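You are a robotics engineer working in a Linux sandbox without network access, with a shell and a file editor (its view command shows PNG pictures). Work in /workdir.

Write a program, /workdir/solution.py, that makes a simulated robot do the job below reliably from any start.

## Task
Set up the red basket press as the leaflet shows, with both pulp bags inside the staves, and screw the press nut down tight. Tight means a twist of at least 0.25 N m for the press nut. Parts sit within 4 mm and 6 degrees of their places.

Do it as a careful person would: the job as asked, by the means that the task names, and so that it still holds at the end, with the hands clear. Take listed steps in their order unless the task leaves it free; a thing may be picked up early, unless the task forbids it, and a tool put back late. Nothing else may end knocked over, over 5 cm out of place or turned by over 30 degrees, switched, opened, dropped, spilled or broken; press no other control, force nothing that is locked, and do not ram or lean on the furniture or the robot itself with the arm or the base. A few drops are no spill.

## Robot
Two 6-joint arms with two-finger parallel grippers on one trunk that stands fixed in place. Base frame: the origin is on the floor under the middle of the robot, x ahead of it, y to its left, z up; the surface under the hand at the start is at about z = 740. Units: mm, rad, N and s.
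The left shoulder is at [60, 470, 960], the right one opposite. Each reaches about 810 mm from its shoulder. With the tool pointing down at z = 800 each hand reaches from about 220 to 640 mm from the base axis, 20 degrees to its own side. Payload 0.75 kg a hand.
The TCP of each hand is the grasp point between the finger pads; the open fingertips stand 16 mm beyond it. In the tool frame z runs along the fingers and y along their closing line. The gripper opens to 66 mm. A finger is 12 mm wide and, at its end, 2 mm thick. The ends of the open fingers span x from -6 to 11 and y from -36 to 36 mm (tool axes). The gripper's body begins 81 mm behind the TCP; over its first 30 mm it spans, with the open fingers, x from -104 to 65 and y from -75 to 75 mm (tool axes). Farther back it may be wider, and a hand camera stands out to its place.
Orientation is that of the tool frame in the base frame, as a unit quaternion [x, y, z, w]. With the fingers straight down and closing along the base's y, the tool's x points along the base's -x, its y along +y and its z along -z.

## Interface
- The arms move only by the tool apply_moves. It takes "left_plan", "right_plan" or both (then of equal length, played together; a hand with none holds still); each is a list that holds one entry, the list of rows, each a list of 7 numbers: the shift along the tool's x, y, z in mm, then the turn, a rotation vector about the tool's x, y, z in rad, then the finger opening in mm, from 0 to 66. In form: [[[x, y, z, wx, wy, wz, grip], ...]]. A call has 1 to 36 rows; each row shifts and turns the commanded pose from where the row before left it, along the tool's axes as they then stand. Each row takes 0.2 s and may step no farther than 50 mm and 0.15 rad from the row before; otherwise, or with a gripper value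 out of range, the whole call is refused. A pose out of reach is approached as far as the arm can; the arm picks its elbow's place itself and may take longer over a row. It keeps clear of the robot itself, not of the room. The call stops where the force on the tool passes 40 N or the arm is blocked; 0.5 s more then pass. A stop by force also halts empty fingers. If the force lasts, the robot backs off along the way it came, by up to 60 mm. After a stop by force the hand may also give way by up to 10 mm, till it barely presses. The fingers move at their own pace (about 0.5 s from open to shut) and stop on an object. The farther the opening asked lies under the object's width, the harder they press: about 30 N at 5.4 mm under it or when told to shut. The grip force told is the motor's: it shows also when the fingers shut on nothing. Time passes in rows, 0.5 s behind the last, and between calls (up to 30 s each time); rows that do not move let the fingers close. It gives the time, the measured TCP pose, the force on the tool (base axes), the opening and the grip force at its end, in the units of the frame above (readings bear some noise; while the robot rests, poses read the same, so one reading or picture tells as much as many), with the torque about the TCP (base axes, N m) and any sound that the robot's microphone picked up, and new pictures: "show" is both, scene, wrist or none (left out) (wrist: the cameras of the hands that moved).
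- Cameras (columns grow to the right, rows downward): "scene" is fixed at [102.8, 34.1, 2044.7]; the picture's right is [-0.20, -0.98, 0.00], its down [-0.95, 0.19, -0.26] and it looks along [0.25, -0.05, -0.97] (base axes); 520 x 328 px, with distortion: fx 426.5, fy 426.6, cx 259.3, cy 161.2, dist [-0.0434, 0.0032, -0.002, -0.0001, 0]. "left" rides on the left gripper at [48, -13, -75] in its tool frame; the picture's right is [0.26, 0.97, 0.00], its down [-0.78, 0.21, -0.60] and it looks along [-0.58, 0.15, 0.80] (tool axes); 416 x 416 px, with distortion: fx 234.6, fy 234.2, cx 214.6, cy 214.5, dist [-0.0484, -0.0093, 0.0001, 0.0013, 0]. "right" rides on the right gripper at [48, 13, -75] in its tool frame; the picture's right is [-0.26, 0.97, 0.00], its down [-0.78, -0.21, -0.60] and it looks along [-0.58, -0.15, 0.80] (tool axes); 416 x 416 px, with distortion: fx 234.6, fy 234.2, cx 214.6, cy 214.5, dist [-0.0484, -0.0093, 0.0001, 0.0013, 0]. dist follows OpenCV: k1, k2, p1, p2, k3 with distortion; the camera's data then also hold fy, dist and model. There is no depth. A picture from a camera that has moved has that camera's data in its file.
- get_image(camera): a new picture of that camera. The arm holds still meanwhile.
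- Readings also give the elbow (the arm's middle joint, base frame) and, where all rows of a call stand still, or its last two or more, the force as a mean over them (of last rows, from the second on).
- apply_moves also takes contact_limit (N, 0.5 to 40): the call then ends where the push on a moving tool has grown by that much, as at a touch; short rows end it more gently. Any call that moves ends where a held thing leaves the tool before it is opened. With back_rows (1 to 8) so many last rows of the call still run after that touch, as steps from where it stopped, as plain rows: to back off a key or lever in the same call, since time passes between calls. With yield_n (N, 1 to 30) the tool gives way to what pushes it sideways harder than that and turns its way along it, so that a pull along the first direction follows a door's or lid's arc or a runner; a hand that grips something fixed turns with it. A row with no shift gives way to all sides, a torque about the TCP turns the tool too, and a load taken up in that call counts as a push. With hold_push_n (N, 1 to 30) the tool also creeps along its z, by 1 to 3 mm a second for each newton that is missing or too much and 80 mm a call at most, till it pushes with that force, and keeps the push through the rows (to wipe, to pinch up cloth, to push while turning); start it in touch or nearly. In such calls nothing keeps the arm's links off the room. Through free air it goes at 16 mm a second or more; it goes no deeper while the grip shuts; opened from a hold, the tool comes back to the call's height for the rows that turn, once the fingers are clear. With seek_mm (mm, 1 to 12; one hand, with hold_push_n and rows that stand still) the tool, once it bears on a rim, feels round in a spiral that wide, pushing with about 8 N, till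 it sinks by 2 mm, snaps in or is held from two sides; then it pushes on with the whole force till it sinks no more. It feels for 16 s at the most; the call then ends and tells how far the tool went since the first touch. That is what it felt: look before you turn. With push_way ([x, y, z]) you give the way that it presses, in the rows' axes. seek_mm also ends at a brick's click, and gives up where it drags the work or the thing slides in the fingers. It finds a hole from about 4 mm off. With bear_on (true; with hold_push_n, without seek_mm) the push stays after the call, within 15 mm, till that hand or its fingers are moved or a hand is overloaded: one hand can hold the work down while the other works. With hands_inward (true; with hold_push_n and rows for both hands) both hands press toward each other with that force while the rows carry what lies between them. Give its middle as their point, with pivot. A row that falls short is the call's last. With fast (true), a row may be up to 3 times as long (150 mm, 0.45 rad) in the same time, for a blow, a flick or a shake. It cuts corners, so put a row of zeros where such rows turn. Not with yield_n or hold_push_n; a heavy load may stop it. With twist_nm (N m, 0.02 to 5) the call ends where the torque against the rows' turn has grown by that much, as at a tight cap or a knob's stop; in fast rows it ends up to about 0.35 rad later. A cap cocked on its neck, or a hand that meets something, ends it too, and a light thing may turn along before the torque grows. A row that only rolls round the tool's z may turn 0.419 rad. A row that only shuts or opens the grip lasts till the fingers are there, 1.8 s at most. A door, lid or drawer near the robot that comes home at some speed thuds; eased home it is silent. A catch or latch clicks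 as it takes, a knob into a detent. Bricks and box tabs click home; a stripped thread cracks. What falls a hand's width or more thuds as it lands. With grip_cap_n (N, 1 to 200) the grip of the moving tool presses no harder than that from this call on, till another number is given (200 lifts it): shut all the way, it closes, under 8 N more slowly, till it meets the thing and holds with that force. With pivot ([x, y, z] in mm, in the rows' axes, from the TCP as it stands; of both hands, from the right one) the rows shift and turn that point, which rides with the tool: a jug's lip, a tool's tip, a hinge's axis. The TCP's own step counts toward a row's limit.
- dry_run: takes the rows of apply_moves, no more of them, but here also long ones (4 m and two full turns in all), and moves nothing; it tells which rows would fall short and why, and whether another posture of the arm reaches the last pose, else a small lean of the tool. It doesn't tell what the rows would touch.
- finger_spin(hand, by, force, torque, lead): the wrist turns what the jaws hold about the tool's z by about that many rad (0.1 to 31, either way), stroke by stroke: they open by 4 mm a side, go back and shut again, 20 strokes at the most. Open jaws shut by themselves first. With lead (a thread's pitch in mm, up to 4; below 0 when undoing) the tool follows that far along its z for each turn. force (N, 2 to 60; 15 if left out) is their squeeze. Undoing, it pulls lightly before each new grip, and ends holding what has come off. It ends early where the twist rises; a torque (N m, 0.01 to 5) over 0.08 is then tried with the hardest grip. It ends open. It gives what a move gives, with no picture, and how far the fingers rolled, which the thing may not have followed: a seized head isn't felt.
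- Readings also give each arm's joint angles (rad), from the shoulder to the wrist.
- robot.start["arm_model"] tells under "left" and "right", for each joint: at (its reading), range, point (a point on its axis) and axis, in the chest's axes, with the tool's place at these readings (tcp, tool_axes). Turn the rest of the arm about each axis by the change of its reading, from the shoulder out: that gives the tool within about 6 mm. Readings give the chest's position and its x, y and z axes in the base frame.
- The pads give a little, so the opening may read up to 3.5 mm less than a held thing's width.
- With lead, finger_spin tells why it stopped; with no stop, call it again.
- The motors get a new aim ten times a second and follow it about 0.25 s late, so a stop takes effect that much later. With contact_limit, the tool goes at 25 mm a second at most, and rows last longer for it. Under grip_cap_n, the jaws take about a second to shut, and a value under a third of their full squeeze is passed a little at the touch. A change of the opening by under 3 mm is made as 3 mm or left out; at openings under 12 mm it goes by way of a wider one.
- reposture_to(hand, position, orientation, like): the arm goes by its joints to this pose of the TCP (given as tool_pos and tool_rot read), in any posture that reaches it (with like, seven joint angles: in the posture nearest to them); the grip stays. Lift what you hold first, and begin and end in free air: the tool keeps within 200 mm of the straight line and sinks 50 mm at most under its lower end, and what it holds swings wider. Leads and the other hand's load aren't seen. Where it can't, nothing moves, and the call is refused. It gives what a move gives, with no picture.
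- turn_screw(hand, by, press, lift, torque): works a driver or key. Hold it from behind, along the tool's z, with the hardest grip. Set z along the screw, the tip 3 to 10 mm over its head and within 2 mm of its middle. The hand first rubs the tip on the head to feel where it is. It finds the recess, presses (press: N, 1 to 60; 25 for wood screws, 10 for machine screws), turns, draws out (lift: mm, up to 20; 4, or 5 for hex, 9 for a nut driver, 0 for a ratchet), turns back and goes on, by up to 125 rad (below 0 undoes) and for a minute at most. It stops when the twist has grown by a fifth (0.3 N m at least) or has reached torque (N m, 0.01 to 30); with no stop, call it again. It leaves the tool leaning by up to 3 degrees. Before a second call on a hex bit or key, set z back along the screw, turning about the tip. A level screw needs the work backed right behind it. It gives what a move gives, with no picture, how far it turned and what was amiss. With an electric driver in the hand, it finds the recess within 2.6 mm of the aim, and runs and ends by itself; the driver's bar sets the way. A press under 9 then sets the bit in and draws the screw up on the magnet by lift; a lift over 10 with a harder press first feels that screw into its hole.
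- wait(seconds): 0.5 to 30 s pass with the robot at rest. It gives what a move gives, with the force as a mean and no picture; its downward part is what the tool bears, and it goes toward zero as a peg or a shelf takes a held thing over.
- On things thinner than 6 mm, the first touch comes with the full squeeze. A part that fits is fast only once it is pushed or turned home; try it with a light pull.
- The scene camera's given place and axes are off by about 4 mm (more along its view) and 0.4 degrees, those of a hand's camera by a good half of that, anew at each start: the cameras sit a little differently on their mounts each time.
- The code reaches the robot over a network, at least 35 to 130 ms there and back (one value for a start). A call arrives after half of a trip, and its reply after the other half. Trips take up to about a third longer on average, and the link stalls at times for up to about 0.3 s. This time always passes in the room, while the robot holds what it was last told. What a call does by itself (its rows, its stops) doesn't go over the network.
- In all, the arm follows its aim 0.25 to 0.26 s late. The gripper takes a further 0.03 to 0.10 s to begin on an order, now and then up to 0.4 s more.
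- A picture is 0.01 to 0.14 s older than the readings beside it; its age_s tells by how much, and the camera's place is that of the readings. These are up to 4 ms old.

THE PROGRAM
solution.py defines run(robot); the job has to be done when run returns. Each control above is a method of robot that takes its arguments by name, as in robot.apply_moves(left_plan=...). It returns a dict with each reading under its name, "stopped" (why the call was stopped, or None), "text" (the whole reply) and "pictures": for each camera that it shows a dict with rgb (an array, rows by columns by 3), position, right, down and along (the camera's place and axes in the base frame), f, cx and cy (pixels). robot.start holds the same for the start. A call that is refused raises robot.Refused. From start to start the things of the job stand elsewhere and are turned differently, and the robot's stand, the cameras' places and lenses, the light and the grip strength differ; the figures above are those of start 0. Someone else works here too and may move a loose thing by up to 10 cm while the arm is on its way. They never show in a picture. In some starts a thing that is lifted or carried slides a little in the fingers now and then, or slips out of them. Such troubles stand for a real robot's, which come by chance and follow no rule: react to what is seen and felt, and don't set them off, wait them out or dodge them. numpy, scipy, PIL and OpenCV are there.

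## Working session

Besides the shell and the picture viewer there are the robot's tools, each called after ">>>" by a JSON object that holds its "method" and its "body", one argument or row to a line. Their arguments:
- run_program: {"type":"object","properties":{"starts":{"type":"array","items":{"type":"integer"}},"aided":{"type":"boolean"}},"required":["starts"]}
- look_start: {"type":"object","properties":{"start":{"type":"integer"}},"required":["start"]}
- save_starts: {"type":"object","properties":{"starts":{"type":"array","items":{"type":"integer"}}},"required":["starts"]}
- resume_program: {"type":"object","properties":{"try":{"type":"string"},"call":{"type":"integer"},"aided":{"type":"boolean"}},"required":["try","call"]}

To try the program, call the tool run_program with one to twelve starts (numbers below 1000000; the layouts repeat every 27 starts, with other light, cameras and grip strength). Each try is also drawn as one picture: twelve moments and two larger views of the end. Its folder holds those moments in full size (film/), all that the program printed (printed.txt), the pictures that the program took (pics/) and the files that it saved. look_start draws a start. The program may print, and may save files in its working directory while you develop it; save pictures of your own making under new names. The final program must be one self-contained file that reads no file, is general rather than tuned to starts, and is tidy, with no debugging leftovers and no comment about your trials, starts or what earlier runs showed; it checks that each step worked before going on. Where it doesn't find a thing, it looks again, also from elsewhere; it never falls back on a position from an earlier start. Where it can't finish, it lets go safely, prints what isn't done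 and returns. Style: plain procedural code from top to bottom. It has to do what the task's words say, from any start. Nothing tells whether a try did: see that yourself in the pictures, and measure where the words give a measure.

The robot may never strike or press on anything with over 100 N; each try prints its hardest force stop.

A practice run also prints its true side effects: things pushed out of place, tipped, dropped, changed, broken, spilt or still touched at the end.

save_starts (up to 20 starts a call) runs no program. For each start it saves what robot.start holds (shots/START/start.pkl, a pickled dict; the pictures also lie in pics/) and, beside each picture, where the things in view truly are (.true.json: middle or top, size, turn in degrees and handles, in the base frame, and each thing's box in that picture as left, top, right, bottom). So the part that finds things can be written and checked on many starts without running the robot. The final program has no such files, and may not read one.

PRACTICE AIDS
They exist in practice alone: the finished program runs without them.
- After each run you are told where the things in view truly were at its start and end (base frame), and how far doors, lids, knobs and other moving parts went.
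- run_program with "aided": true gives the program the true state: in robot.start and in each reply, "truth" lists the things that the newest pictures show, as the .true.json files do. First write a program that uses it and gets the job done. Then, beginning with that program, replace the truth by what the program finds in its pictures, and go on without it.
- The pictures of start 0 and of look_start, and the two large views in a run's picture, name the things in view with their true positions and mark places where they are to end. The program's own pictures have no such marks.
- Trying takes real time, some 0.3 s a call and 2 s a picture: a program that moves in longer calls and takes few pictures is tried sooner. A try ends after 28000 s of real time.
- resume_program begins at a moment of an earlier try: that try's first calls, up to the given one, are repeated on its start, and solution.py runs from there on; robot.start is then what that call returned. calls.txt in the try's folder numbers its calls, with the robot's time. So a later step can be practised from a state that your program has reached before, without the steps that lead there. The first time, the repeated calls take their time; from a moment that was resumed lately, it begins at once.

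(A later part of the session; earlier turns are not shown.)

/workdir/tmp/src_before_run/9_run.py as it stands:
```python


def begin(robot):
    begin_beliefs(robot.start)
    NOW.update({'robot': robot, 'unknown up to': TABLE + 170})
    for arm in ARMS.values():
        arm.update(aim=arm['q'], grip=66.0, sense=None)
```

```bash
cd /workdir; cat dev/src/4_search.py dev/src/6_survey.py dev/src/7_grips.py
```

```text
# ---------------------------------------------------------------- finding a part from scratch

WORKSPACE = (245, 790, -570, 450)
ON_TABLE = np.array([1, 1, 0.02, 2e-4, 2e-4, 0])
UPRIGHT = {'washer': shift(z=17)}
NOTHING = [np.zeros((0, 4, 3)), np.zeros((0, 3))]


def tones(rgb):
    """Brightness and two colour ratios, each scaled by how much it may vary on one material."""
    r, g, b = np.moveaxis(np.log(np.asarray(rgb, np.float32) + 12), -1, 0)
    return np.stack([g / 0.5, (r - g) / 0.16, (g - b) / 0.2], -1)


def balanced_tones(view):
    """The picture's tones, shifted so that the table has its usual ones."""
    if 'tones' not in view:
        x, y = combinations(np.arange(280, 700, 8.0), np.arange(-500, 500, 8.0))
        uv = pixels(view, apply(inverse(view['camera']), np.c_[x, y, np.full(len(x), TABLE)]))
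        u, v = uv[in_picture(view, uv)].astype(int).T
        seen = tones(view['rgb'])
        table = seen[v, u]
        table = table[np.abs(table - tones(WOOD))[:, 1:].max(1) < 1.6]
        view['tones'] = seen + (tones(WOOD) - np.median(table, 0) if len(table) > 50 else 0)
    return view['tones']


def colour_share(view, shape, T, others):
    """How well the mesh, and the table round it, explain the colours of the picture (0 to 1)."""
    eye = view['camera'][:3, 3]
    quads = apply(T, shape['quads'])
    area = norm(np.cross(quads[:, 2] - quads[:, 0], quads[:, 3] - quads[:, 1]), axis=1)
    area *= np.maximum((unit(eye - quads.mean(1)) * normals(quads)).sum(1), 0)
    points = np.einsum('nk,nkj->nj', RANDOM.dirichlet(np.ones(4), 200), quads[RANDOM.choice(len(quads), 200, p=area / area.sum())])
    low, high = quads.min((0, 1))[:2], quads.max((0, 1))[:2]
    points = np.r_[points, level((low + high) / 2 + circle(1, 40) * ((high - low) * 0.6 + 12), TABLE)]
    uv = pixels(view, apply(inverse(view['camera']), points))
    met, colour = cast(eye, unit(points - eye), np.r_[others[0], quads], np.r_[others[1], shape['colour']])
    ok = in_picture(view, uv) & (met > norm(points - eye, axis=1) - 1)
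    u, v = np.rint(uv[ok]).astype(int).T
    alike = np.exp(-0.25 * ((balanced_tones(view)[v, u] - tones(colour[ok])) ** 2).sum(1))
    own, round_it = np.split(alike, [ok[:200].sum()])
    return own.mean() * min(1, (round_it.sum() + 2) / (len(round_it) + 2) / 0.5) if len(own) > 10 else 0.0


def edge_maps(view):
    """For each of 12 directions, how much the picture has an edge across it there or close by."""
    if 'maps' not in view:
        G = gradients(view, 0.9)[79:-79, 79:-79]
        maps = [norm(G[..., :3] * np.cos(a) + G[..., 3:] * np.sin(a), axis=2) for a in np.arange(12) * PI / 12]
        maps = [np.tanh(1.5 * np.maximum(m - 1.3 * maps[k - 6], 0)).astype(np.float32) for k, m in enumerate(maps)]
        view['maps'] = np.array([cv2.blur(cv2.dilate(m, np.ones((2, 2))), (2, 2), anchor=(0, 0)) for m in maps])
    return view['maps']


def covered(view, quads):
    """The pixels that these faces cover."""
    X = apply(inverse(view['camera']), quads)
    X = X[(X[..., 2].min(1) > 4) & ((normals(X) * X[:, 0]).sum(1) < 0)]
    mask = np.zeros(view['size'][::-1], np.uint8)
    for quad in np.clip(pixels(view, X), -3e3, 3e3).astype(np.int32):
        cv2.fillConvexPoly(mask, quad, 1)
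    return mask


def likely_poses(view, name, rest, area, count):
    """Poses on the table at which the part's edges would lie best on those of the picture."""
    kind, (shape, members) = kind_of(name), shape_of(name)
    hidden = np.pad(cv2.dilate(covered(view, backdrop(view, members + ['stand'])[0]), np.ones((3, 3))), 1, constant_values=1)
    maps = np.where(hidden, np.float32(0.15), edge_maps(view))
    period = kind['period'] if rest[2, 2] > 0.9 else 2 * PI
    yaws = {'base': [0], 'leaflet': [-0.26, 0.26], 'rack': [-0.52, 0, 0.52]}.get(name, np.arange(0, period or 0.1, PI / 6))
    middle = apply(rest, kind['middle']) * [1, 1, 0]
    centred = shift(*-middle) @ rest
    centre = [(area[0] + area[1]) / 2, (area[2] + area[3]) / 2, TABLE]
    step = np.clip(1.5 * min(norm(centre - view['camera'][:3, 3]), 1.3 * (view['camera'][2, 3] - TABLE)) / view['f'], 2, 5)
    turns = int(np.ceil(0.25 * kind['radius'] / step)) if period else 1
    xs, ys = [np.linspace(a, b, 2 * int(np.ceil((b - a) / step / 30)) + 1) for a, b in (area[:2], area[2:])]
    dx, dy, turn = combinations(*[np.arange(a[0] - a[1], a[1] - a[0], step) for a in (xs, ys)], ((np.arange(turns) + 0.5) / turns - 0.5) * PI / 6)
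    moves = np.c_[dx, dy, 0 * dx, 0 * dx, 0 * dx, turn].T.astype(np.float32)
    found = []
    for x, y, yaw in zip(*combinations(xs[1::2], ys[1::2], yaws)):
        T = shift(x, y, TABLE)
        samples = edge_samples(view, shape, T @ spin('z', yaw) @ centred, NOTHING, 60 if kind['radius'] < 60 else 200, border=-60)
        if samples is None:
            continue
        motion = samples['motion'] @ adjoint(inverse(spin('z', yaw) @ centred))
        at = (samples['uv'][..., None].astype(np.float32) + 1.5 + motion.astype(np.float32) @ moves).astype(np.int32)
        across = np.rint(np.arctan2(samples['across'][:, 1], samples['across'][:, 0]) * 12 / PI).astype(int) % 12
        score = samples['trust'] @ maps[across[:, None], np.clip(at[:, 1], 0, maps.shape[1] - 1), np.clip(at[:, 0], 0, maps.shape[2] - 1)]
        for _ in range(2):
            k = score.argmax()
            found.append((score[k] / samples['trust'].sum(), x + dx[k], y + dy[k], yaw + turn[k]))
            score[np.hypot(dx - dx[k], dy - dy[k]) < 25] = 0
    chosen = []
    for entry in sorted(found, reverse=True):
        if len(chosen) < count and sum(np.hypot(entry[1] - c[1], entry[2] - c[2]) < 25 for c in chosen) < 2:
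            chosen.append(entry)
    return [shift(x, y, TABLE) @ spin('z', yaw) @ centred for _, x, y, yaw in chosen]


def table_spread(name, T, sd, turn):
    """The covariance of a part that can only slide and turn on the table."""
    about = inverse(T) @ shift(*apply(T, kind_of(name)['middle']))
    return spread(ON_TABLE * sd + [0, 0, 0, 0, 0, turn * (kind_of(name)['period'] > 0)], about)


def search(views, name, area=WORKSPACE, rests=None, count=8):
    """The place in the area that the pictures together favour for the part: (merit, pose), or (0, None)."""
    shape, members = shape_of(name)
    others = [backdrop(view, members + ['stand']) for view in views]
    best = 0, None
    for first in views:
        for T in [T for rest in rests or [UPRIGHT.get(name, np.eye(4))] for T in likely_poses(first, name, rest, area, count)]:
            if clearance(apply(T, [kind_of(name)['middle']]), members + ['stand'])[0] < 2:
                continue
            merits, weights = [0], [0.25]
            for view, rest_of_scene in sorted(zip(views, others), key=lambda pair: pair[0] is not first):
                fit = fit_edges(view, shape, T, table_spread(name, T, 3.5, 0.06), rest_of_scene)
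                if fit is not None:
                    fitted = T @ from_twist(fit['twist'])
                    merits.append((fit['match'] - 0.35) * colour_share(view, shape, fitted, rest_of_scene) ** 0.5)
                    weights.append(np.sqrt(min(fit['count'], 120) / 60) * min(1, fit['share'] / 0.4))
                    T = fitted if view is first else T
                    trace_search(view, name, fitted, fit, merits[-1])  #D
                if view is first and merits[-1] < 0.08:
                    break
            if np.average(merits, weights=weights) > best[0]:
                best = np.average(merits, weights=weights), T
    return best


# ---------------------------------------------------------------- the survey

STAVES = [f'stave {k}' for k in range(12)]
BAGS = ['bag 0', 'bag 1']
LOOSE = ['hoop', 'plate', *BAGS, 'nut', 'washer', 'block']


def patch(x, y, radius, z=TABLE + 20):
    return level(np.r_[circle(radius, 8), [[0, 0]]] + [x, y], z)


def by_nearness(point):
    return sorted(HANDS, key=lambda hand: norm(point[:2] - SHOULDER[hand][:2]))


def find(views, name, area=WORKSPACE, rests=None, enough=0.15):
    """Searches the pictures for a part and, if it is there, believes it."""
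    merit, T = search(views, name, area, rests)
    log('  find', name, round(merit, 2), T if T is None else (T[:3, 3].round(), round(yaw_of(T) / DEG)))  #D
    if merit < enough:
        return False
    fresh = name not in THINGS
    put(name, 'table', T, table_spread(name, T, 12, 0.06))
    if name == 'rack' and fresh:
        for stave, slot in zip(STAVES, RACK_SLOTS):
            put(stave, 'rack', slot, spread([0.3, 0.3, 0.1, 0.003, 0.003, 0.01]))
    if name == 'washer':
        put('stand', 'table', T @ inverse(UPRIGHT[name]), table_spread('stand', T, 3, 0))
    return True


def inspect(name, doubt=0.0):
    """Looks at a part from close by, with one hand's camera and then with the other's, till it is seen where it should be."""
    points = apply(where(name), kind_of(name)['points'][::len(kind_of(name)['points']) // 20])
    for hand in by_nearness(middle_of(name)):
        view = look_at(hand, points, 190, but=[name])
        if view and observe(view, name, doubt):
            return True
    return False


def close_views(area):
    """Pictures from the hands' cameras that together cover the area."""
    xs, ys = [np.linspace(a, b, 2 * int(np.ceil((b - a) / 280)) + 1)[1::2] for a, b in (area[:2], area[2:])]
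    for y, x in zip(*combinations(ys, xs)):
        view = look_at(by_nearness(np.array([x, y]))[0], patch(x, y, 130), 350, (0, -0.1, 0), parts())
        if view:
            yield view, (x - 150, x + 150, y - 150, y + 150)


def locate(name, areas=(WORKSPACE,)):
    """Looks for a part, in one area after the other, from above and from the hands."""
    for area in areas:
        for hand in HANDS:
            park(hand)
        scene = look('scene')
        for view, part in close_views(area):
            if find([view, scene], name, part) or find([view], name, part, enough=0.2):
                return
    raise Trouble(f'the {name} was not found')


def survey():
    """Finds the parts and calibrates both arms on the base."""
    for hand in HANDS:
        park(hand)
    scene = look('scene')
    for name, area in (('leaflet', (550, 950, -400, 300)), ('base', WORKSPACE), ('rack', WORKSPACE)):
        if find([scene], name, area, enough=0.1):
            observe(scene, name)
        else:
            locate(name, [area])
    for hand in HANDS:
        views = [look_at(hand, patch(*where('base')[:2, 3], 90, TABLE + 50), distance, wish, ['base'])
                 for distance, wish in ((380, (0, 0.2, 0)), (300, (0.7, 0.5, -0.8)), (260, (-0.7, 0.6, 0.8)))]
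        require(any(view and 'base' in view['bearings'] for view in views), f'the {hand} camera does not see the base')
        park(hand)
    views = [look_at(hand, patch(x, y, 150), 400, (0, -0.1, 0), parts())
             for hand, x, y in (('right', 380, -130), ('right', 400, -400), ('right', 630, -380), ('left', 400, 150))]
    for hand in HANDS:
        park(hand)
    views = [view for view in [look('scene'), *views] if view]
    for name in [name for name in LOOSE if not find(views, name)]:
        locate(name)
    NOW['unknown up to'] = 0


# ---------------------------------------------------------------- grips

TILTS = np.arange(-40, 86, 5) * DEG
HANDOVER_COST, DETOUR_COST = 2.0, 7.0
NO_PLAN = dict(cost=np.inf)


def grip_set(kind, x, y, z, heading, tilt, width, cost):
    """Tool poses in the part's frame that put the pads at these points, less those where the hand would meet the part."""
    x, y, z, heading, tilt, width, cost = np.broadcast_arrays(x, y, z, heading, tilt, width, cost)
    T = shift(x, y, z) @ pointing(heading, tilt) @ shift(*-PAD)
    fits = np.ones(len(T), bool)
    for hand in HANDS:
        centres, radii = hand_balls(hand, width + 3.0)
        fits &= (distance_to(KINDS[kind], apply(T, centres).reshape(-1, 3)).reshape(len(T), -1) - 1.2 * radii).min(1) > 0
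    return some(dict(T=T, width=width, cost=cost), fits)


def some(grips, which):
    return {key: value[which] for key, value in grips.items()}


def stave_grips():
    narrow, tilt, depth = combinations([0, 1], TILTS, [6, 10, 15, 22, 30, 45, 55])
    cost = 3 * narrow + np.maximum(2 * (tilt - 0.2), 0) + 6 * np.maximum(0.1 - tilt, 0) + 0.6 * np.maximum(14 - depth, 0)
    return grip_set('stave', 0, 0, STAVE_LENGTH - depth, (1 - narrow) * PI / 2, tilt, 10.0 + 11 * narrow, cost)


def bag_grips():
    end, turned, tilt, offset, depth = combinations([1, -1], [0, 1], TILTS[8:-3], [14, 17, 20, 24], [10, 15])
    thickness = np.sqrt(45.2 ** 2 - (offset - 8 * np.sin(tilt) - 5 * np.cos(tilt)) ** 2) - 8.2
    cost = 0.4 * (offset - 14) + 2 * tilt + 0.3 * (15 - depth) + 2 * turned
    return grip_set('bag', 8.2 + thickness / 2, end * offset, BAG_HEIGHT - depth, turned * PI - end * PI / 2,
                    tilt * (1 - 2 * turned), thickness, cost)


def hoop_grips():
    side, tilt, depth = combinations([1, -1], TILTS[6:-3], [4, 7])
    return grip_set('hoop', 60.8, side * depth * np.sin(tilt), 22 - depth * np.cos(tilt), side * PI / 2, tilt, 15.5,
                    3 * np.abs(tilt - 0.1) + 0.3 * (depth - 4))


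def middle_grips(kind, width, heights, heading=0.0):
    """Grips across a part's axis, with the pads at one of these heights, the best first."""
    tilt, k = combinations(TILTS[4:-2], range(len(heights)))
    return grip_set(kind, 0, 0, np.array(heights)[k], heading, tilt, width, 2 * np.abs(tilt - 0.15) + 0.7 * k)


GRIPS = {'stave': stave_grips(), 'bag': bag_grips(), 'hoop': hoop_grips(), 'plate': middle_grips('plate', 40.0, [38, 42]),
         'block': middle_grips('block', 36.0, [15, 19], PI / 2), 'washer': middle_grips('washer', 34.0, [4, 7, 10]),
         'nut': middle_grips('nut', 28.0, [19, 22, 24, 26], PI / 4)}
GIVING_GRIPS = some(dict(GRIPS['stave'], cost=0.3 * GRIPS['stave']['cost']), apply(GRIPS['stave']['T'], [PAD])[:, 0, 2] < STAVE_LENGTH - 40)


def variants(name, any_turn=False):
    """The turns that leave a part looking the same."""
    return spin('z', np.arange(0, 2 * PI - 0.01, PI / 12 if any_turn else kind_of(name)['period'] or PI / 12))


def strain(q):
    """A toll for a nearly straight elbow or wrist and for joints near their ends."""
    return 14 * np.maximum(0.95 - q[..., 2], 0) + 8 * np.maximum(0.5 - q[..., 4], 0) + 10 * np.maximum(0.15 - joint_room(q), 0)


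def way_costs(hand, way, width, slack, but, least=1.5):
    """The cost of each of n ways (steps x n tool poses) for fingers that are open by slack, and shut at its first pose."""
    cost = np.where(reachable(hand, way).all(0), strain(joints_for(hand, way)).max(0), np.inf)
    room = np.where(cost < np.inf, np.inf, least)
    for T, extra in [(way[0], 0)] + [(step, slack) for step in way]:
        k = room > least
        room[k] = np.minimum(room[k], hand_room(hand, T[k], np.minimum(width[k] + extra, 66), but))
    return cost + np.where(room > least, 0.25 * np.maximum(7 - room, 0) ** 2, np.inf)


def best_of(cost, turns):
    """For each grip, the least of its costs over the part's turns, and that turn."""
    cost = cost.reshape(len(turns), -1)
    return cost.min(0), turns[cost.argmin(0)]


def cheapest(plans):
    return min([NO_PLAN, *plans], key=lambda plan: plan['cost'])


def hover_height(name, at, T):
    """How far above these tool poses the fingers are well clear of a part that lies at that pose."""
    return apply(at, kind_of(name)['points'])[:, 2].max() + 26 - apply(T, [PAD])[..., 0, 2]


def holder(name):
    return THINGS[name]['parent'] if THINGS[name]['parent'] in HANDS and name in parts() else None


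def grips_for(hand, name, grips, at=None):
    """Those of the grips in which this hand can pick the part up, each with the turn of the part's frame that it is
    meant for; of a part that is held, the grip that it is held in."""
    if at is None and holder(name):
        held = dict(T=inverse(THINGS[name]['T']), width=ARMS[holder(name)]['held width'], cost=0.0, start=np.eye(4))
        return some({key: np.array([value]) for key, value in held.items()}, np.array([holder(name) == hand]))
    at, turns = where(name) if at is None else at, variants(name)
    T = (at @ turns[:, None] @ grips['T']).reshape(-1, 4, 4)
    way = shift(z=np.outer([0, 0.3, 0.6, 1], hover_height(name, at, T))) @ T
    cost, start = best_of(way_costs(hand, way, np.tile(grips['width'], len(turns)), 14, [name]), turns)
    return some(dict(grips, cost=grips['cost'] + cost, start=start), cost < np.inf)


def place_costs(hand, name, grips, goal, way, least=1.5):
    """For each grip, the cost of setting the part down by way of poses in the goal's frame, and the part's turn there."""
    turns = variants(name, name == 'nut')
    T = goal @ way[:, None] @ (turns[:, None] @ grips['T']).reshape(-1, 4, 4)
    return best_of(way_costs(hand, T, np.tile(grips['width'], len(turns)), 6, [name], least), turns)


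def direct_plan(name, goal, way, at=None):
    """The cheapest way for one hand to take the part to the goal."""
    plans = []
    for hand in HANDS:
        grips = grips_for(hand, name, GRIPS[name.split()[0]], at)
        if len(grips['T']):
            cost, turn = place_costs(hand, name, grips, goal, way, -1 if at is None and holder(name) else 1.5)
            grips.update(cost=grips['cost'] + cost, turn=turn)
            plans.append(dict(some(grips, grips['cost'].argmin()), name=name, hand=hand))
    return cheapest(plans)


def hands_apart(giver, give, taker, take, gap):
    """The clearance between two hands at these poses, and as either of them backs off."""
    (a, ra), (b, rb) = hand_balls(giver, gap), hand_balls(taker, gap)
    a, b = apply(give, a), apply(take, b)
    backs = np.r_[np.outer([0, 20, 45], take[:3, 2]), -np.outer([20, 45], give[:3, 2])]
    return min((cdist(a + back, b) - ra[:, None] - rb).min() for back in backs)


def meeting_pose(name, giver, give, take):
    """A pose in the air at which one hand can pass the part to the other."""
    x, y, z, yaw, lean, roll = RANDOM.uniform([300, -80, 900, -PI, -0.8, -0.5], [470, 120, 1000, PI, 0.8, 0.5], (4000, 6)).T
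    poses = shift(x, y, z) @ spin('z', yaw) @ spin('x', lean) @ spin('y', roll)
    cost, joints = 1.5 * (np.abs(lean) + np.abs(roll)) + (z - 900) / 100, {}
    for hand, grip in ((giver, give), (OTHER[giver], take)):
        way = poses @ grip @ shift(z=np.array([[0.0], [-55]]))
        joints[hand] = q = joints_for(hand, way)
        cost = cost + np.where(reachable(hand, way).all(0), strain(q).max(0) + 0.4 * np.abs(q[0, :, 3:]).sum(1), np.inf)
    for k in np.argsort(cost)[:20]:
        (a, ra), (b, rb) = arm_balls(giver, joints[giver][0, k]), arm_balls(OTHER[giver], joints[OTHER[giver]][1, k])
        apart = (norm(a[:, None] - b, axis=2) - ra[:, None] - rb).min()
        if cost[k] < np.inf and apart > 12 and min(arm_room(h, joints[h][:, k], [OTHER[h], name]).min() for h in HANDS) > 25:
            return poses[k]
    return None


def handover_plan(name, goal, way, giver):
    """The cheapest way for one hand to take a stave by its middle and the other to take it on to the goal."""
    gives, takes, turns = grips_for(giver, name, GIVING_GRIPS), GRIPS['stave'], variants(name)
    if not len(gives['T']):
        return NO_PLAN
    there = place_costs(OTHER[giver], name, takes, goal, way)[0] + takes['cost']
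    i, k, t = combinations(range(len(gives['T'])), np.flatnonzero(there < np.inf), range(len(turns)))
    give, take = inverse(turns)[t] @ gives['T'][i], takes['T'][k]
    facing = (give[:, :3, 2] * take[:, :3, 2]).sum(1)
    cost = HANDOVER_COST + gives['cost'][i] + there[k] + 6 * np.maximum(facing, 0) ** 2
    pairs = [j for j in np.argsort(cost) if facing[j] < 0.5][:500]
    rooms = [hands_apart(giver, give[j], OTHER[giver], take[j], 30) for j in pairs]
    for total, j in sorted((cost[j] + 0.3 * max(18 - room, 0), j) for j, room in zip(pairs, rooms) if room > 7)[:60:5]:
        meeting = meeting_pose(name, giver, give[j], take[j])
        if meeting is not None:
            return dict(some(gives, i[j]), cost=total, name=name, hand=giver, meeting=meeting,
                        take=dict(some(takes, k[j]), start=turns[t[j]]))
    return NO_PLAN


def free_spots(name):
    """Poses on the table round the front of the base at which the part would have room, the roomiest first."""
    x, y, yaw = RANDOM.uniform([280, -280, -PI], [where('base')[0, 3], 300, PI], (150, 3)).T
    middles = np.c_[x, y + where('base')[1, 3], np.full(len(x), TABLE + 15)]
    room = clearance(middles, [name, 'table'], 120) - norm(kind_of(name)['points'][:, :2] - kind_of(name)['middle'][:2], axis=1).max()
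    spots = shift(*middles.T) @ spin('z', yaw) @ shift(*-kind_of(name)['middle'][:2], -15)
    return [spots[k] for k in np.argsort(-np.minimum(room, 55), kind='stable') if room[k] > 20]


def detour_plan(name, goal, way):
    """The cheapest way to a spot on the table from which the part can be taken on to the goal in a new grip."""
    best = NO_PLAN
    for count, spot in enumerate(free_spots(name)[:40]):
        plan = direct_plan(name, spot, shift(z=[0, 15, 35]))
        if plan['cost'] + DETOUR_COST < best['cost']:
            onward = direct_plan(name, goal, way, spot)['cost'] if goal is not None else 0
            best = cheapest([best, dict(plan, spot=spot, cost=plan['cost'] + onward + DETOUR_COST)])
        if best['cost'] < DETOUR_COST + 2 + count:
            break
    return best


def best_plan(names, goal, way):
    """Which of the parts to take to the goal, and how; the earlier ones are preferred."""
    plans = []
    for count, name in enumerate(names):
        plans.append(direct_plan(name, goal, way))
        if name in STAVES and plans[-1]['cost'] > HANDOVER_COST + 1.5:
            plans += [handover_plan(name, goal, way, giver) for giver in HANDS]
        if name in STAVES and cheapest(plans)['cost'] < 6 + 2 * count:
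            break
    if cheapest(plans)['cost'] > DETOUR_COST + (14 if names[0] in STAVES else 5):
        plans += [detour_plan(name, goal, way) for name in names[:2]]
    require(cheapest(plans) is not NO_PLAN, f'no hand can bring the {names[0]} to its place')
    return cheapest(plans)
```

```bash
cd /workdir; cat dev/src/8_handling.py dev/src/9_run.py
```

```text
# ---------------------------------------------------------------- picking up and setting down

AIMS = [(0, 0), (0, -1), (0, 1), (0, 0), (1, -2), (-1, 2), (-2, -1), (2, 1)]


def grip_spread(name, along, turn):
    """The covariance of a held part that may have slid between the pads."""
    return spread([along, 0.3 * along, along, 0.4 * turn, turn, 0.4 * turn], inverse(THINGS[name]['T']) @ shift(*PAD))


def observe_held(view, name):
    """Observes a held part, which may have kept still in the fingers or slid."""
    kept, slid = (measure(view, name, grip_spread(name, *sd)) for sd in ((0.8, 0.025), (4, 0.15)))
    fit = slid if convincing(slid) and (not convincing(kept) or slid['match'] > kept['match'] + 0.03) else kept
    if convincing(fit):
        accept(fit)
    return convincing(fit)


def take_hold(hand, name, grip):
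    """Shuts the fingers on the part, which they centre."""
    if norm(miss_of(hand, where(name) @ grip['T'])) > 2:
        settle(hand, where(name) @ grip['T'], tries=2)
    off = to_twist(shift(*-PAD) @ inverse(where(hand)) @ where(name) @ grip['T'] @ shift(*PAD))
    require(norm(off[:3]) < 6, f'the fingers did not get round the {name}')
    set_grip(hand, 0, grip_cap_n=15 if name in BAGS else 200)
    log('  shut', hand, name, ARMS[hand]['gap'], grip['width'], off, NOW['reply'][hand + '_grasp_force'])  #D
    require(abs(ARMS[hand]['gap'] + 1.5 - grip['width']) < 4.5, f'the fingers did not shut on the {name}')
    put(name, hand, shift(*PAD) @ from_twist(off * [1, 0, 1, 0, 1, 0]) @ shift(*-PAD) @ inverse(grip['T']), np.zeros((6, 6)))
    loosen(name, grip_spread(name, 1.5, 0.03))
    ARMS[hand]['held width'] = ARMS[hand]['gap']


def pick(plan):
    """Looks at the part from above its grip, takes it and lifts it."""
    hand, name = plan['hand'], plan['name']
    relabel(name, plan['start'])
    above = shift(z=hover_height(name, where(name), where(name) @ plan['T']))
    travel(hand, joints_for(hand, above @ where(name) @ plan['T']), grip=min(plan['width'] + 14, 66))
    view = look(hand)
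    require(observe(view, name) or THINGS[name]['parent'] == 'rack' and 'rack' in view['bearings'], f'the {name} is not where it was')
    settle(hand, shift(z=-8) @ above @ where(name) @ plan['T'], within=2)
    descend(hand, where(name) @ plan['T'], 7)
    take_hold(hand, name, plan)
    glide(hand, above @ where(hand))
    if name not in STAVES:
        observe_held(look(hand), name)


def hand_over(plan):
    """Passes the part to the other hand in the air."""
    name, giver, taker, take = plan['name'], plan['hand'], OTHER[plan['hand']], plan['take']
    back = shift(z=-55)
    relabel(name, take['start'])
    carry(name, plan['meeting'])
    travel(taker, joints_for(taker, where(name) @ take['T'] @ back), grip=take['width'] + 22)
    require(observe_held(look(taker), name), f'the {name} is not in the hand as it was')
    glide(taker, where(name) @ take['T'])
    take_hold(taker, name, take)
    set_grip(giver, ARMS[giver]['held width'] + 22)
    glide(giver, where(giver) @ back)


def tool_pose_for(name, T):
    """Where the hand has to be for the part that it holds to be at T."""
    return T @ inverse(THINGS[name]['T'])


def carry(name, T):
    travel(holder(name), joints_for(holder(name), tool_pose_for(name, T)))


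def poise(name, T, within, tries):
    """Settles a held part so that its foot is where the pose T has it."""
    settle(holder(name), tool_pose_for(name, T), THINGS[name]['T'][:3, 3], within, tries)


def let_go(name, parent, T, cov):
    """Opens the fingers a little and lifts them clear of a part that should then have the pose T."""
    hand = holder(name)
    put(name, parent, T, cov)
    set_grip(hand, ARMS[hand]['held width'] + 8)
    glide(hand, shift(z=max(hover_height(name, where(name), where(hand)) + 5, 25)) @ where(hand))
    require(observe(look(hand), name) or inspect(name), f'the {name} is not where it was let go')


def set_down(plan):
    """Stands a held part on the table."""
    name, T = plan['name'], plan['spot'] @ plan['turn']
    carry(name, shift(z=35) @ T)
    require(observe_held(look(holder(name)), name), f'the {name} is not in the hand as it was')
    poise(name, shift(z=8) @ T, 2, 2)
    descend(holder(name), tool_pose_for(name, shift(z=-2) @ T))
    let_go(name, 'table', T, table_spread(name, T, 4, 0.06))


# ---------------------------------------------------------------- setting a part into the press

# For each kind: how far above its seat it meets what it goes into or onto, how deep it is felt in, how far above
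# the seat it is let go, and poses on its way there, the last one first.
SEATING = {'bag': (26, 8, 3, shift([0, 0, 15], 0, [3, 32, 48])), 'stave': (26, 8, 7, shift([0, 0, 0, 16], 0, [8, 22, 36, 48])),
           'hoop': (19, 5, 19, shift(z=[16, 25, 50, 85])), 'plate': (90, 8, 4, shift(z=[6, 40, 70, 105])),
           'block': (40, 8, 4, shift(z=[4, 25, 55])), 'washer': (16, 6, 6, shift(z=[6, 30])),
           'nut': (10, 0, 0, np.r_[spin('z', np.array([0, -PI / 4, -PI / 2])), shift(z=[25])])}
SEATING = {kind: dict(zip(('mouth', 'depth', 'drop', 'way'), entry)) for kind, entry in SEATING.items()}


def off_seat(name, seat):
    """How far a part's foot is beside and above a seat on the base, and by what angle it leans."""
    T = inverse(where('base') @ seat) @ where(name)
    return norm(T[:2, 3]), T[2, 3], np.arccos(min(T[2, 2], 1))


def doubt_of(name):
    """The covariance of a part's foot beside the base."""
    H = where(name)[:3, :3] @ relative(name, 'base')[1][:3]
    return H @ NOW['cov'] @ H.T


def sight(name, enough):
    """Looks at a held part over the base, with the other hand's camera too, till its place is known well enough."""
    hand = holder(name)
    seen = observe_held(look(hand), name)
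    for _ in range(2):
        state('sighted')  #D
        if seen and np.sqrt(np.trace(doubt_of(name)[:2, :2])) < enough:
            break
        view = look_at(OTHER[hand], apply(where(name), kind_of(name)['marks']), 150, but=[name], doubt=doubt_of(name))
        seen = view is not None and (observe(view, name) if seen else observe_held(view, name)) or seen
    require(seen, f'the {name} is not in the hand as it was')


def feel_in(name, seat, turn, mouth, depth):
    """Lowers a held part this deep into or onto something whose mouth lies so far above the seat. It touches lightly
    and stirs; if it does not go in, it is lifted, looked at and aimed a little differently."""
    hand = holder(name)

    def height():
        return off_seat(name, seat)[1] - mouth

    poise(name, where('base') @ seat @ shift(z=mouth + 10) @ turn, 2.5, 1)
    for x, y in AIMS:
        poise(name, where('base') @ seat @ shift(z=mouth + 6) @ turn, 2, 2)
        sight(name, 0.75)
        poise(name, where('base') @ seat @ shift(x, y, mouth + 3) @ turn, 0.55, 4)
        state('poised')  #D
        for push in range(4):
            start = height()
            descend(hand, shift(z=-3.5 if push else -5 - start) @ where(hand))
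            state('pushed')  #D
            if height() > -4.5 and push < 2:
                stir(hand, THINGS[name]['T'][:3, 3], 3 + push)
                state('stirred')  #D
            if height() < -depth:
                return
            if push and start - height() < 1.2:
                break
        glide(hand, shift(z=12 - height()) @ where(hand))
    raise Trouble(f'the {name} would not go in')


def set_in(name, seat, turn):
    """Takes a part that is held over its seat down into it, and checks that it sits there."""
    hand, fit = holder(name), SEATING[name.split()[0]]
    glide(hand, tool_pose_for(name, where('base') @ seat @ shift(z=fit['mouth'] + 15) @ turn))
    feel_in(name, seat, turn, fit['mouth'], fit['depth'])
    rest = off_seat(name, seat)[1] - fit['drop']
    if rest > 15:
        glide(hand, tool_pose_for(name, where('base') @ seat @ shift(z=fit['drop']) @ turn), 6)
    elif rest > 2:
        descend(hand, shift(z=-rest) @ where(hand))
    state('down')  #D
    play = 0.4 if name in STAVES else 1.5
    let_go(name, 'base', seat @ turn, spread([play, play, 4, 0.025, 0.025, 0.04]))
    state('seated')  #D
    beside, above, lean = off_seat(name, seat)
    require(beside < 3.5 and above < 3 and lean < 5 * DEG, f'the {name} does not sit in its place')


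# ---------------------------------------------------------------- the nut

NUT_SEAT = 180.0
# Across two opposite balls, the hand a little behind them, so that they wedge between the fingers as it turns.
WRENCH_GRIPS = grip_set('nut', 0, 0, 13.7, 18 * DEG, TILTS[8:-5], 58.0, 2 * np.abs(TILTS[8:-5] - 0.3))
WRENCH_GRIPS['T'] = WRENCH_GRIPS['T'] @ shift(z=4)


def start_nut(seat, turn):
    """Presses the held nut on the spindle's end and turns it onto the thread."""
    hand = holder('nut')
    poise('nut', where('base') @ seat @ shift(z=20) @ turn, 2.5, 1)
    poise('nut', where('base') @ seat @ shift(z=16) @ turn, 2, 2)
    sight('nut', 0.4)
    poise('nut', where('base') @ seat @ shift(z=13) @ turn, 0.55, 4)
    state('poised')  #D
    for _ in range(2):
        descend(hand, shift(z=-4.5) @ where(hand))
    stir(hand, THINGS['nut']['T'][:3, 3], 2)
    state('stirred')  #D
    turns = spin('z', -np.linspace(0, PI / 2, 10)[1:]) @ turn
    follow(hand, joints_for(hand, tool_pose_for('nut', where('base') @ seat @ shift(z=7.5) @ turns)), 15)
    state('turned')  #D
    ARMS[hand]['held width'] += 10
    let_go('nut', 'base', seat @ shift(z=10) @ turns[-1], spread([1, 1, 2, 0.04, 0.04, 0.08]))
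    state('seated')  #D
    beside, above, lean = off_seat('nut', seat)
    require(beside < 2.5 and above < 12.5 and lean < 5 * DEG, 'the nut does not sit on the spindle')


def nut_height():
    return THINGS['nut']['T'][2, 3]


def turning_plan(grips, turns, sweep):
    """The hand, the grip and the turn of the nut's frame with which it is best turned through these angles."""
    plans = []
    way = spin('z', np.array(sweep) * DEG) @ shift(z=nut_height() - 2 + 17 * (np.arange(len(sweep)) % 2))
    T = where('base') @ way[:, None] @ (turns[:, None] @ grips['T']).reshape(-1, 4, 4)
    for hand in HANDS:
        cost = way_costs(hand, T, np.tile(grips['width'], len(turns)), 38, ['nut'], 0)
        cost, turn = best_of(cost + 6 * np.maximum(1.3 - joints_for(hand, T)[..., 2].min(0), 0), turns)
        k = (cost + grips['cost']).argmin()
        plans.append(dict(cost=cost[k] + grips['cost'][k], hand=hand, grip=grips['T'][k], yaw=yaw_of(turn[k])))
    log('TURNING', [(p['hand'], round(p['cost'], 1), round(np.arccos(-p['grip'][2, 2]) / DEG), round(p['yaw'] / DEG)) for p in plans])  #D
    require(cheapest(plans) is not NO_PLAN, 'no hand can turn the nut')
    return [cheapest(plans)[key] for key in ('hand', 'grip', 'yaw')]


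def watch_nut(hand, turn):
    """Looks at the nut, which can only have turned on its thread, by about so much."""
    put('nut', 'base', shift(z=nut_height()) @ spin('z', yaw_of(THINGS['nut']['T'])), spread([0.4, 0.4, 1.5, 0.01, 0.01, turn]))
    seen = observe(look(hand), 'nut')
    log('NUT', seen, to_twist(THINGS['nut']['T']) * [1, 1, 1, 57.3, 57.3, 57.3])  #D
    return seen


def screw_down():
    """Turns the nut by quarter turns, from grip to grip, till it bears on the washer and the twist rises."""
    hand, grip, first = turning_plan(GRIPS['nut'], variants('nut', True), [10, 15, -15, -45, -70, -95])

    def joints(yaw, up=0):
        return joints_for(hand, where('base') @ shift(z=nut_height() + up) @ spin('z', yaw) @ grip)

    def start():
        return first + 15 * DEG - (first + 15 * DEG - yaw_of(THINGS['nut']['T'])) % (PI / 2)

    park(OTHER[hand])
    travel(hand, joints(start(), 25), grip=66)
    heights, stopped = [], None
    for stroke in range(50):
        if stroke % 2 == 0 or stopped or nut_height() < NUT_SEAT + 2:
            require(watch_nut(hand, 0.4 if stopped else 0.1) or inspect('nut'), 'the nut is not on the spindle')
            heights.append(nut_height())
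            if nut_height() < NUT_SEAT + 1.2 and (stopped or len(heights) > 3 and heights[-4] - heights[-1] < 0.3):
                return
            require(len(heights) < 5 or heights[-5] - heights[-1] > 0.4, 'the nut does not go down its thread')
        yaw = start()
        settle(hand, forward(hand, joints(yaw) + true_joints(hand) - ARMS[hand]['q']), within=2, tries=2)
        set_grip(hand, 0)
        follow(hand, joints(np.linspace(yaw, first - PI / 2, 7)[1:], -1.5), 30, twist_nm=0.35)
        stopped, reached = NOW['reply']['stopped'], yaw_of(inverse(where('base')) @ where(hand) @ inverse(grip))
        log('STROKE', stroke, round(wrap(reached - yaw) / DEG), NOW['reply'][hand + '_torque'], ARMS[hand]['gap'], stopped)  #D
        THINGS['nut']['T'] = shift(z=nut_height() + 0.28 * wrap(reached - yaw)) @ spin('z', reached)
        set_grip(hand, 66)
        follow(hand, joints(np.linspace(yaw + wrap(reached - yaw), start(), 6), np.array([6, 12, 12, 12, 10, 8])))
    raise Trouble('the nut does not come to bear')


def tighten():
    """Wrenches at the nut by its balls till it gives no more."""
    hand, grip, yaw = turning_plan(WRENCH_GRIPS, THINGS['nut']['T'] @ variants('nut'), [0, 0, -21, -21])
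    for _ in range(6):
        relabel('nut', spin('z', np.round(wrap(yaw - yaw_of(THINGS['nut']['T'])) / (PI / 2)) * PI / 2))
        withdraw(hand)
        travel(hand, joints_for(hand, shift(z=24) @ where('nut') @ grip), grip=66)
        require(watch_nut(hand, 0.05), 'the nut is not on the spindle')
        before = yaw_of(THINGS['nut']['T'])
        settle(hand, shift(z=16) @ where('nut') @ grip, within=1)
        descend(hand, where('nut') @ grip, 5)
        set_grip(hand, 0)
        held = ARMS[hand]['gap'] > 52
        turns = where('base') @ spin('z', -np.linspace(0, 21, 12)[1:] * DEG) @ inverse(where('base'))
        move(hand, joints_for(hand, turns @ where(hand)), twist_nm=0.6)
        log('WRENCH', held, ARMS[hand]['gap'], NOW['reply'][hand + '_torque'], NOW['reply']['stopped'])  #D
        set_grip(hand, 66)
        watch_nut(hand, 0.15)
        if held and abs(wrap(yaw_of(THINGS['nut']['T']) - before)) < 1.5 * DEG:
            NOW['wrenched'] = NOW.get('wrenched', 0) + 1
            if NOW['wrenched'] == 2:
                return
    raise Trouble('the nut does not get tight')


# ---------------------------------------------------------------- the job

SOCKETS = spin('z', np.arange(12) * PI / 6) @ shift(SOCKET_RADIUS, 0, FLOOR)


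def socket_order():
    """An order in which the hand has room at every socket, found by taking the full ring apart in thought."""
    def cost(k):
        return min((place_costs(hand, f'stave in {k}', GRIPS['stave'], where('base') @ SOCKETS[k], SEATING['stave']['way'])[0]
                    + GRIPS['stave']['cost']).min() + HANDOVER_COST * far for far, hand in enumerate(by_nearness(middle_of('rack'))))
    for k in range(12):
        put(f'stave in {k}', 'base', SOCKETS[k], np.zeros((6, 6)))
    costs, order = {k: cost(k) for k in range(12)}, []
    while costs:
        k = min(costs, key=costs.get)
        log('  socket', k, costs[k])  #D
        del costs[k]
        forget(f'stave in {k}')
        order.insert(0, k)
        costs.update({j: cost(j) for j in ((k - 1) % 12, (k + 1) % 12) if j in costs})
    return order


def candidates(names):
    """The parts to choose from: one in hand, else one astray, else the rack's staves from its outer side on."""
    names = [name for name in names if name not in NOW['seated']]
    side = SHOULDER[by_nearness(middle_of('rack'))[0]][1]
    return ([name for name in names if holder(name)] or [name for name in names if THINGS[name]['parent'] != 'rack']
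            or sorted(names, key=lambda name: abs(where(name)[1, 3] - side) + 0.1 * where(name)[0, 3]))


def advance(names, seat):
    """Does the next thing that brings one of these parts to the seat. Tells whether it now sits there."""
    way = SEATING[names[0].split()[0]]['way']
    plan = best_plan(candidates(names), where('base') @ seat, way)
    name = NOW['at work on'] = plan['name']
    brief(plan)  #D
    if not holder(name):
        pick(plan)
    elif 'take' in plan:
        hand_over(plan)
    elif 'spot' in plan:
        set_down(plan)
    else:
        before = THINGS[name]['T']
        NOW.update(job=(name, seat, plan['turn']))  #D
        carry(name, where('base') @ seat @ way[-1] @ plan['turn'])
        require(observe_held(look(holder(name)), name), f'the {name} is not in the hand as it was')
        if norm(to_twist(inverse(before) @ THINGS[name]['T'])[3:]) < 0.07:
            start_nut(seat, plan['turn']) if name == 'nut' else set_in(name, seat, plan['turn'])
            NOW['seated'].append(name)
            return True
    return False


def recover():
    """Frees the hands after a mishap and finds out where the part at work is now."""
    name = NOW['at work on']
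    last = middle_of(name)
    for hand in HANDS:
        if holder(name) == hand:
            set_grip(hand, 0)
            if ARMS[hand]['gap'] < ARMS[hand]['held width'] - 5:
                forget(name)
        if holder(name) != hand and ARMS[hand]['grip'] == 0:
            set_grip(hand, ARMS[hand]['gap'] + 14)
    for hand in sorted(HANDS, key=lambda hand: hand == holder(name)):
        withdraw(hand)
    if holder(name):
        return
    if name in parts() and inspect(name, spread([3, 3, 3, 0.05, 0.05, 0.1])):
        return
    forget(name)
    NOW['unknown up to'] = TABLE + 75
    locate(name, [(last[0] - 130, last[0] + 130, last[1] - 130, last[1] + 130), WORKSPACE])
    NOW['unknown up to'] = 0


def persist(step, *arguments):
    """Repeats a step till it tells that it is done, recovering from mishaps."""
    mishaps = 0
    for _ in range(20):
        try:
            if step(*arguments) is not False:
                return
        except (Trouble, NOW['robot'].Refused) as trouble:
            mishaps += 1
            mishap(trouble)  #D
            require(mishaps < 5, str(trouble))
            recover()
    raise Trouble('it took too many attempts')


def steps():
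    """The steps of the leaflet: what each is called, and what does it."""
    for side, yaw in (('far', 0), ('near', PI)):
        yield f'the {side} pulp bag', advance, BAGS, spin('z', yaw) @ shift(z=FLOOR)
    for count, k in enumerate(socket_order()):
        yield f'stave {count + 1} of 12', advance, STAVES, SOCKETS[k]
    for name, z in (('hoop', 121), ('plate', 100), ('block', 150), ('washer', 174), ('nut', NUT_SEAT)):
        yield f'the {name}', advance, [name], shift(z=z)
    yield 'screwing the nut down', screw_down
    yield 'tightening the nut', tighten


def begin(robot):
    begin_beliefs(robot.start)
    NOW.update({'robot': robot, 'unknown up to': TABLE + 170, 'seated': [], 'at work on': 'base'})
    for arm in ARMS.values():
        arm.update(aim=arm['q'], grip=66.0, sense=None)
```

```bash
cd /workdir; cat dev/trace.py dev/m6.py dev/dl.py dev/build.py; cat dev/ov.py; cat dev/st.py; cat dev/lg.sh; ls runs | tail -30; df -h . | tail -1
```

```text
import pickle, os, time, copy, gzip
np.set_printoptions(precision=2, suppress=True, linewidth=170)
TRACE = dict(file=None, calls=0, fits=[])
def log(*a):
    if TRACE['file']: print(*a, file=TRACE['file'], flush=True)
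def trace_fit(view, name, fit):
    if fit is None: log('   fit', view['name'], name, None); return
    log('   fit', view['name'], name, 'n=%d sh=%.2f m=%.2f s=%.1f' % (fit['count'], fit['share'], fit['match'], fit['surprise']), fit['twist'] * [1, 1, 1, 57.3, 57.3, 57.3], 'sw %.2f' % TRACE['edges'][3][6], '' if convincing(fit) else 'NO')
    TRACE['fits'].append((TRACE['calls'], view['name'], name, fit['uv'].astype(np.float32), convincing(fit)))
def trace_edges(samples, found, residual, x): TRACE['edges'] = (samples, found, residual, x)
def trace_search(view, name, T, fit, merit):
    TRACE.setdefault('search', []).append((view['name'], name, T, fit['match'], fit['count'], merit, fit['uv']))
def trace_move(hand, rows, options, reply):
    a = ARMS[hand]
    log('   move#%d' % TRACE['calls'], hand, len(rows), 'lag', ((a['aim'] - a['q']) * 1000).round(1), 'at', where(hand)[:3, 3].round(1), 'F', np.array(reply[hand + '_ft_force']), 'gap', reply[hand + '_finger_gap'], options or '', ('STOP ' + str(reply['stopped'])) if reply['stopped'] else '')
class Tap:
    def __init__(s, robot): s.robot = robot; s.start = robot.start; s.Refused = robot.Refused; s.log = []
    def __getattr__(s, name):
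        def call(**k):
            r = getattr(s.robot, name)(**k); TRACE['calls'] += 1
            s.log.append((TRACE['calls'], name, k, {a: b for a, b in r.items() if a != 'pictures'}))
            if r.get('pictures'): checkpoint('pic', r); log('  picture #%d' % TRACE['calls'], list(r['pictures']))
            t = r.get('text', '')
            if name != 'apply_moves' and name != 'get_image' or 'sound' in t or 'heard' in t: log('   text:', ' | '.join(l for l in t.splitlines() if not l.startswith(('left_', 'right_', 'chest', 't:'))))
            return r
        return call
def checkpoint(tag, reply=None):
    now = {k: v for k, v in NOW.items() if k not in ('robot', 'reply', 'cov', 'views')}
    pics = {k: dict(p, rgb=None) for k, p in reply['pictures'].items()} if reply else None
    with gzip.open('ck/%s%04d.gz' % (tag, TRACE['calls']), 'wb', 1) as f: pickle.dump((THINGS, ARMS, now, NOW['cov'] if tag != 'pic' else NOW['cov'].astype(np.float32), pics, TRACE['calls']), f)
    if tag != 'pic': log('CHECKPOINT', tag, TRACE['calls'])
def restore(path):
    t, a, n, cov, pics, calls = pickle.load(gzip.open(path))
    THINGS.clear(); THINGS.update(t); ARMS.clear(); ARMS.update(a); NOW.update(n, cov=cov.astype(float)); TRACE['calls'] = calls
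    return pics
def traced(robot, main):
    os.makedirs('ck', exist_ok=True); TRACE.update(file=open('log.txt', 'w'), calls=0, fits=[]); tap = Tap(robot); t0 = time.time(); c0 = time.process_time()
    try: main(tap)
    except Exception:
        import traceback; log(traceback.format_exc()); print(traceback.format_exc()[-600:])
    finally:
        log('END calls', TRACE['calls'], 'real %.0f cpu %.0f' % (time.time() - t0, time.process_time() - c0)); checkpoint('end')
        pickle.dump((tap.log, TRACE['fits']), open('calls.pkl', 'wb'))
def resume(robot, path):
    restore('/workdir/runs/' + path); NOW.update(robot=robot); note_readings(robot.start)
    for a in ARMS.values(): a.setdefault('sense', None)
def brief(plan):
    t = lambda g: 't%d z%d w%d' % (round(np.arccos(-g['T'][2, 2]) / DEG * -np.sign(g['T'][2, 0] + 1e-9)), round(apply(g['T'], PAD)[2]), g['width'])
    log('PLAN', '#%d' % TRACE['calls'], plan['name'], plan['hand'], 'held' if holder(plan['name']) else 'pick', 'cost %.1f' % plan['cost'], t(plan), *(('-> hand-over', t(plan['take'])) if 'take' in plan else ()), *(('-> spot', plan['spot'][:2, 3].round()) if 'spot' in plan else ()))
def mishap(trouble):
    log('MISHAP', '#%d' % TRACE['calls'], trouble); checkpoint('mishap'); TRACE.setdefault('mishaps', []).append('#%d %s' % (TRACE['calls'], str(trouble)[:70]))
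def state(tag):
    name, seat, turn = NOW['job']; v = to_twist(inverse(where('base') @ seat) @ where(name) @ inverse(turn))
    H = relative(name, 'base')[1]
    log('== ', tag, (v * [1, 1, 1, 57.3, 57.3, 57.3]).round(1), 'sd', np.sqrt(np.diag(H @ NOW['cov'] @ H.T)) * [1, 1, 1, 57.3, 57.3, 57.3])
def main(robot):
    begin(robot); label = 'survey'
    try:
        survey(); checkpoint('survey')
        for label, *step in steps():
            log('STEP', label); persist(*step); NOW['label'] = label; checkpoint('step')
        label = 'done'
        for hand in HANDS: withdraw(hand); park(hand)
    except Trouble as trouble: log('GAVE UP', trouble); print('gave up:', str(trouble)[:80])
    print(label, len(TRACE.get('mishaps', [])), 'mishaps')
def run(robot): traced(robot, main)
import sys,json,glob
sys.path.insert(0,'/workdir/dev')
from build import source
exec(compile(source(),'/workdir/tmp/dev_src.py','exec'));open('/workdir/tmp/dev_src.py','w').write(source())
from PIL import Image
def tile(ims,cols,out='/workdir/tmp/m.png'):
    h=max(i.shape[0] for i in ims);w=max(i.shape[1] for i in ims);W=np.zeros((h*((len(ims)+cols-1)//cols),w*min(cols,len(ims)),3),np.uint8)
    for k,i in enumerate(ims): W[k//cols*h:k//cols*h+i.shape[0],k%cols*w:k%cols*w+i.shape[1]]=i
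    Image.fromarray(W).save(out)
def overlay(rgb,pts,sc=2,text=''):
    im=cv2.resize(np.asarray(rgb).astype(np.uint8),None,fx=sc,fy=sc,interpolation=cv2.INTER_CUBIC)
    for uv,col in pts:
        for u in uv: cv2.circle(im,(int((u[0]+.5)*sc*8-4),int((u[1]+.5)*sc*8-4)),6,col,-1,cv2.LINE_AA,3)
    if rgb.shape[0]==rgb.shape[1]: im=np.ascontiguousarray(im[::-1,::-1])
    cv2.putText(im,text,(4,16),0,.55,(255,255,0),1,cv2.LINE_AA)
    return im
def picture_at(run,call):
    """restores the state in which picture #call was taken, and gives its view"""
    d=glob.glob('/workdir/runs/'+run)[0]
    if d not in LOGS: LOGS[d]=pickle.load(open(d+'/calls.pkl','rb'))
    calls=[c for c,n,k,r in LOGS[d][0] if n=='get_image']
    files=[f for f in sorted(glob.glob(d+'/pics/*.png'),key=lambda f:int(f.split('/')[-1].split('_')[0])) if not f.split('/')[-1].startswith('000_')][-len(calls):]
    (cam,p),=restore(d+'/ck/pic%04d.gz'%call).items()
    p['rgb']=np.array(Image.open(files[calls.index(call)]).convert('RGB'))
    class R:
        def get_image(s,camera): return dict(pictures={cam:p})
    NOW['robot']=R(); return look(cam)
LOGS={}
def show_edges(view,w=150,sc=4,text=''):
    s,found,res,x=TRACE['edges']; uv=s['uv']; m=(uv.min(0)+uv.max(0))/2; off=np.clip(m-w/2,0,np.array(view['size'])-w).astype(int)
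    rgb=view['rgb'][off[1]:off[1]+w,off[0]:off[0]+w]; rgb=255*(rgb/max(np.percentile(rgb,99),1)).clip(0,1)**0.8
    return overlay(rgb,[((uv-off)[found>.5],(0,255,0)),((uv-off)[found<=.5],(255,0,255))],sc,text)
"""usage: build.py [final] [main.py]  -> solution.py (dev build keeps #D lines and adds dev/trace.py)"""
import sys,glob,re
final='final' in sys.argv[1:];extra=[a for a in sys.argv[1:] if a.endswith('.py')]
def source(final=False,extra=()):
    s=''.join(open(f).read() for f in sorted(glob.glob('/workdir/dev/src/*.py')))
    if final: return ''.join(l for l in s.splitlines(True) if not l.rstrip().endswith('#D'))
    return s+'\n\n'+open('/workdir/dev/trace.py').read()+''.join('\n\n'+open(f).read() for f in extra)
if __name__=='__main__':
    s=source(final,extra);compile(s,'solution.py','exec');open('/workdir/solution.py','w').write(s);print(len(s.splitlines()),'lines')
"""ov.py RUN [-s scale] [-c cols] [-z name] calls... : fits drawn on the pictures (green ok, red not); -z zooms on that thing"""
import sys,pickle,glob,cv2,numpy as np
from PIL import Image
a=sys.argv[1:];run=glob.glob('/workdir/runs/'+a.pop(0)+'*')[0];o=dict(s=1.5,c=3,z=None,w=200,raw=0)
while a and a[0].startswith('-'): k=a.pop(0)[1:];v=a.pop(0);o[k]=v if k=='z' else float(v)
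log,fits=pickle.load(open(run+'/calls.pkl','rb'))
calls=[c for c,n,k,r in log if n=='get_image'];files=[f for f in sorted(glob.glob(run+'/pics/*.png'),key=lambda f:int(f.split('/')[-1].split('_')[0])) if not f.split('/')[-1].startswith('000_')][-len(calls):]
ims=[]
for c in map(int,a) if a else calls:
    f=files[calls.index(c)];rgb=np.array(Image.open(f).convert('RGB'));F=[x for x in fits if x[0]==c];sc=o['s'];off=np.zeros(2)
    if o['z']:
        Z=[x for x in F if x[2].startswith(o['z'])]
        if Z:
            w=int(o['w']);m=(Z[-1][3].min(0)+Z[-1][3].max(0))/2;off=np.clip(m-w/2,0,np.array(rgb.shape[1::-1])-w).astype(int);rgb=rgb[off[1]:off[1]+w,off[0]:off[0]+w]
    im=cv2.resize(rgb,None,fx=sc,fy=sc,interpolation=cv2.INTER_CUBIC)
    if not o['raw']:
      for _,cam,name,uv,ok in F:
        for u in uv-off: cv2.circle(im,(int((u[0]+.5)*sc*8-4),int((u[1]+.5)*sc*8-4)),5,(0,255,0) if ok else (255,0,255),-1,cv2.LINE_AA,3)
    if 'scene' not in f: im=np.ascontiguousarray(im[::-1,::-1])
    cv2.putText(im,'#%d %s'%(c,f.split('_')[-1][:-4]),(4,16),0,.55,(255,255,0),1,cv2.LINE_AA);ims.append(im)
cols=int(o['c']);h=max(i.shape[0] for i in ims);w=max(i.shape[1] for i in ims);W=np.zeros((h*((len(ims)+cols-1)//cols),w*min(cols,len(ims)),3),np.uint8)
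for k,i in enumerate(ims): W[k//cols*h:k//cols*h+i.shape[0],k%cols*w:k%cols*w+i.shape[1]]=i
Image.fromarray(W).save('/workdir/tmp/m.png')
"""st.py RUN : one line per start: aims per step (letters: hand; H hand-over, T table; ! mishap)"""
import sys,glob,re
for d in sorted(glob.glob('/workdir/runs/%s*'%sys.argv[1]),key=lambda d:int(d.split('start')[-1])):
    L=open(d+'/log.txt').read(); out=[]
    for b in L.split('\nSTEP ')[1:]:
        lab=b.split('\n')[0]; hands=re.findall(r'PLAN \S+ .*?(left|right) held',b)
        k='' if 'stave' in lab else lab.split()[-1][:2]+':'
        if 'screwing' in lab: out.append('screw:%d'%b.count('STROKE')+'!'*b.count('MISHAP')); continue
        if 'tightening' in lab: out.append('wrench:%d'%b.count('WRENCH')+'!'*b.count('MISHAP')); continue
        out.append(k+(hands[-1][0] if hands else '')+'H'*len(re.findall(r'held.*hand-over',b))+'T'*len(re.findall(r'held.*spot',b))+str(len(re.findall(r'== +poised',b)))+'!'*b.count('MISHAP'))
    print(d.split('start')[-1].rjust(3),' '.join(out),'|',*re.findall(r'GAVE UP (.{0,50})',L),'CRASH'*('Traceback' in L))
#!/bin/bash
# lg.sh RUN [pattern] : short log
grep -v "move#.*gap [0-9.]*  $" /workdir/runs/$1*/log.txt | grep -E "${2:-.}" | sed 's/  */ /g; s/\[ /[/g; s/ \]/]/g' | cut -c1-${W:-150}
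015_start1
016_start1
017_start1
018_start1
019_start1
020_start1
021_start1
022_start1
023_start1
024_start1
025_start1
026_start1
027_start1
028_start1
029_start1
030_start0
030_start11
030_start13
030_start14
030_start16
030_start19
030_start2
030_start24
030_start25
030_start26
030_start3
030_start8
031_start0
031_start14
031_start3
/dev/vda        252G  3.3G   78G   5% /
```

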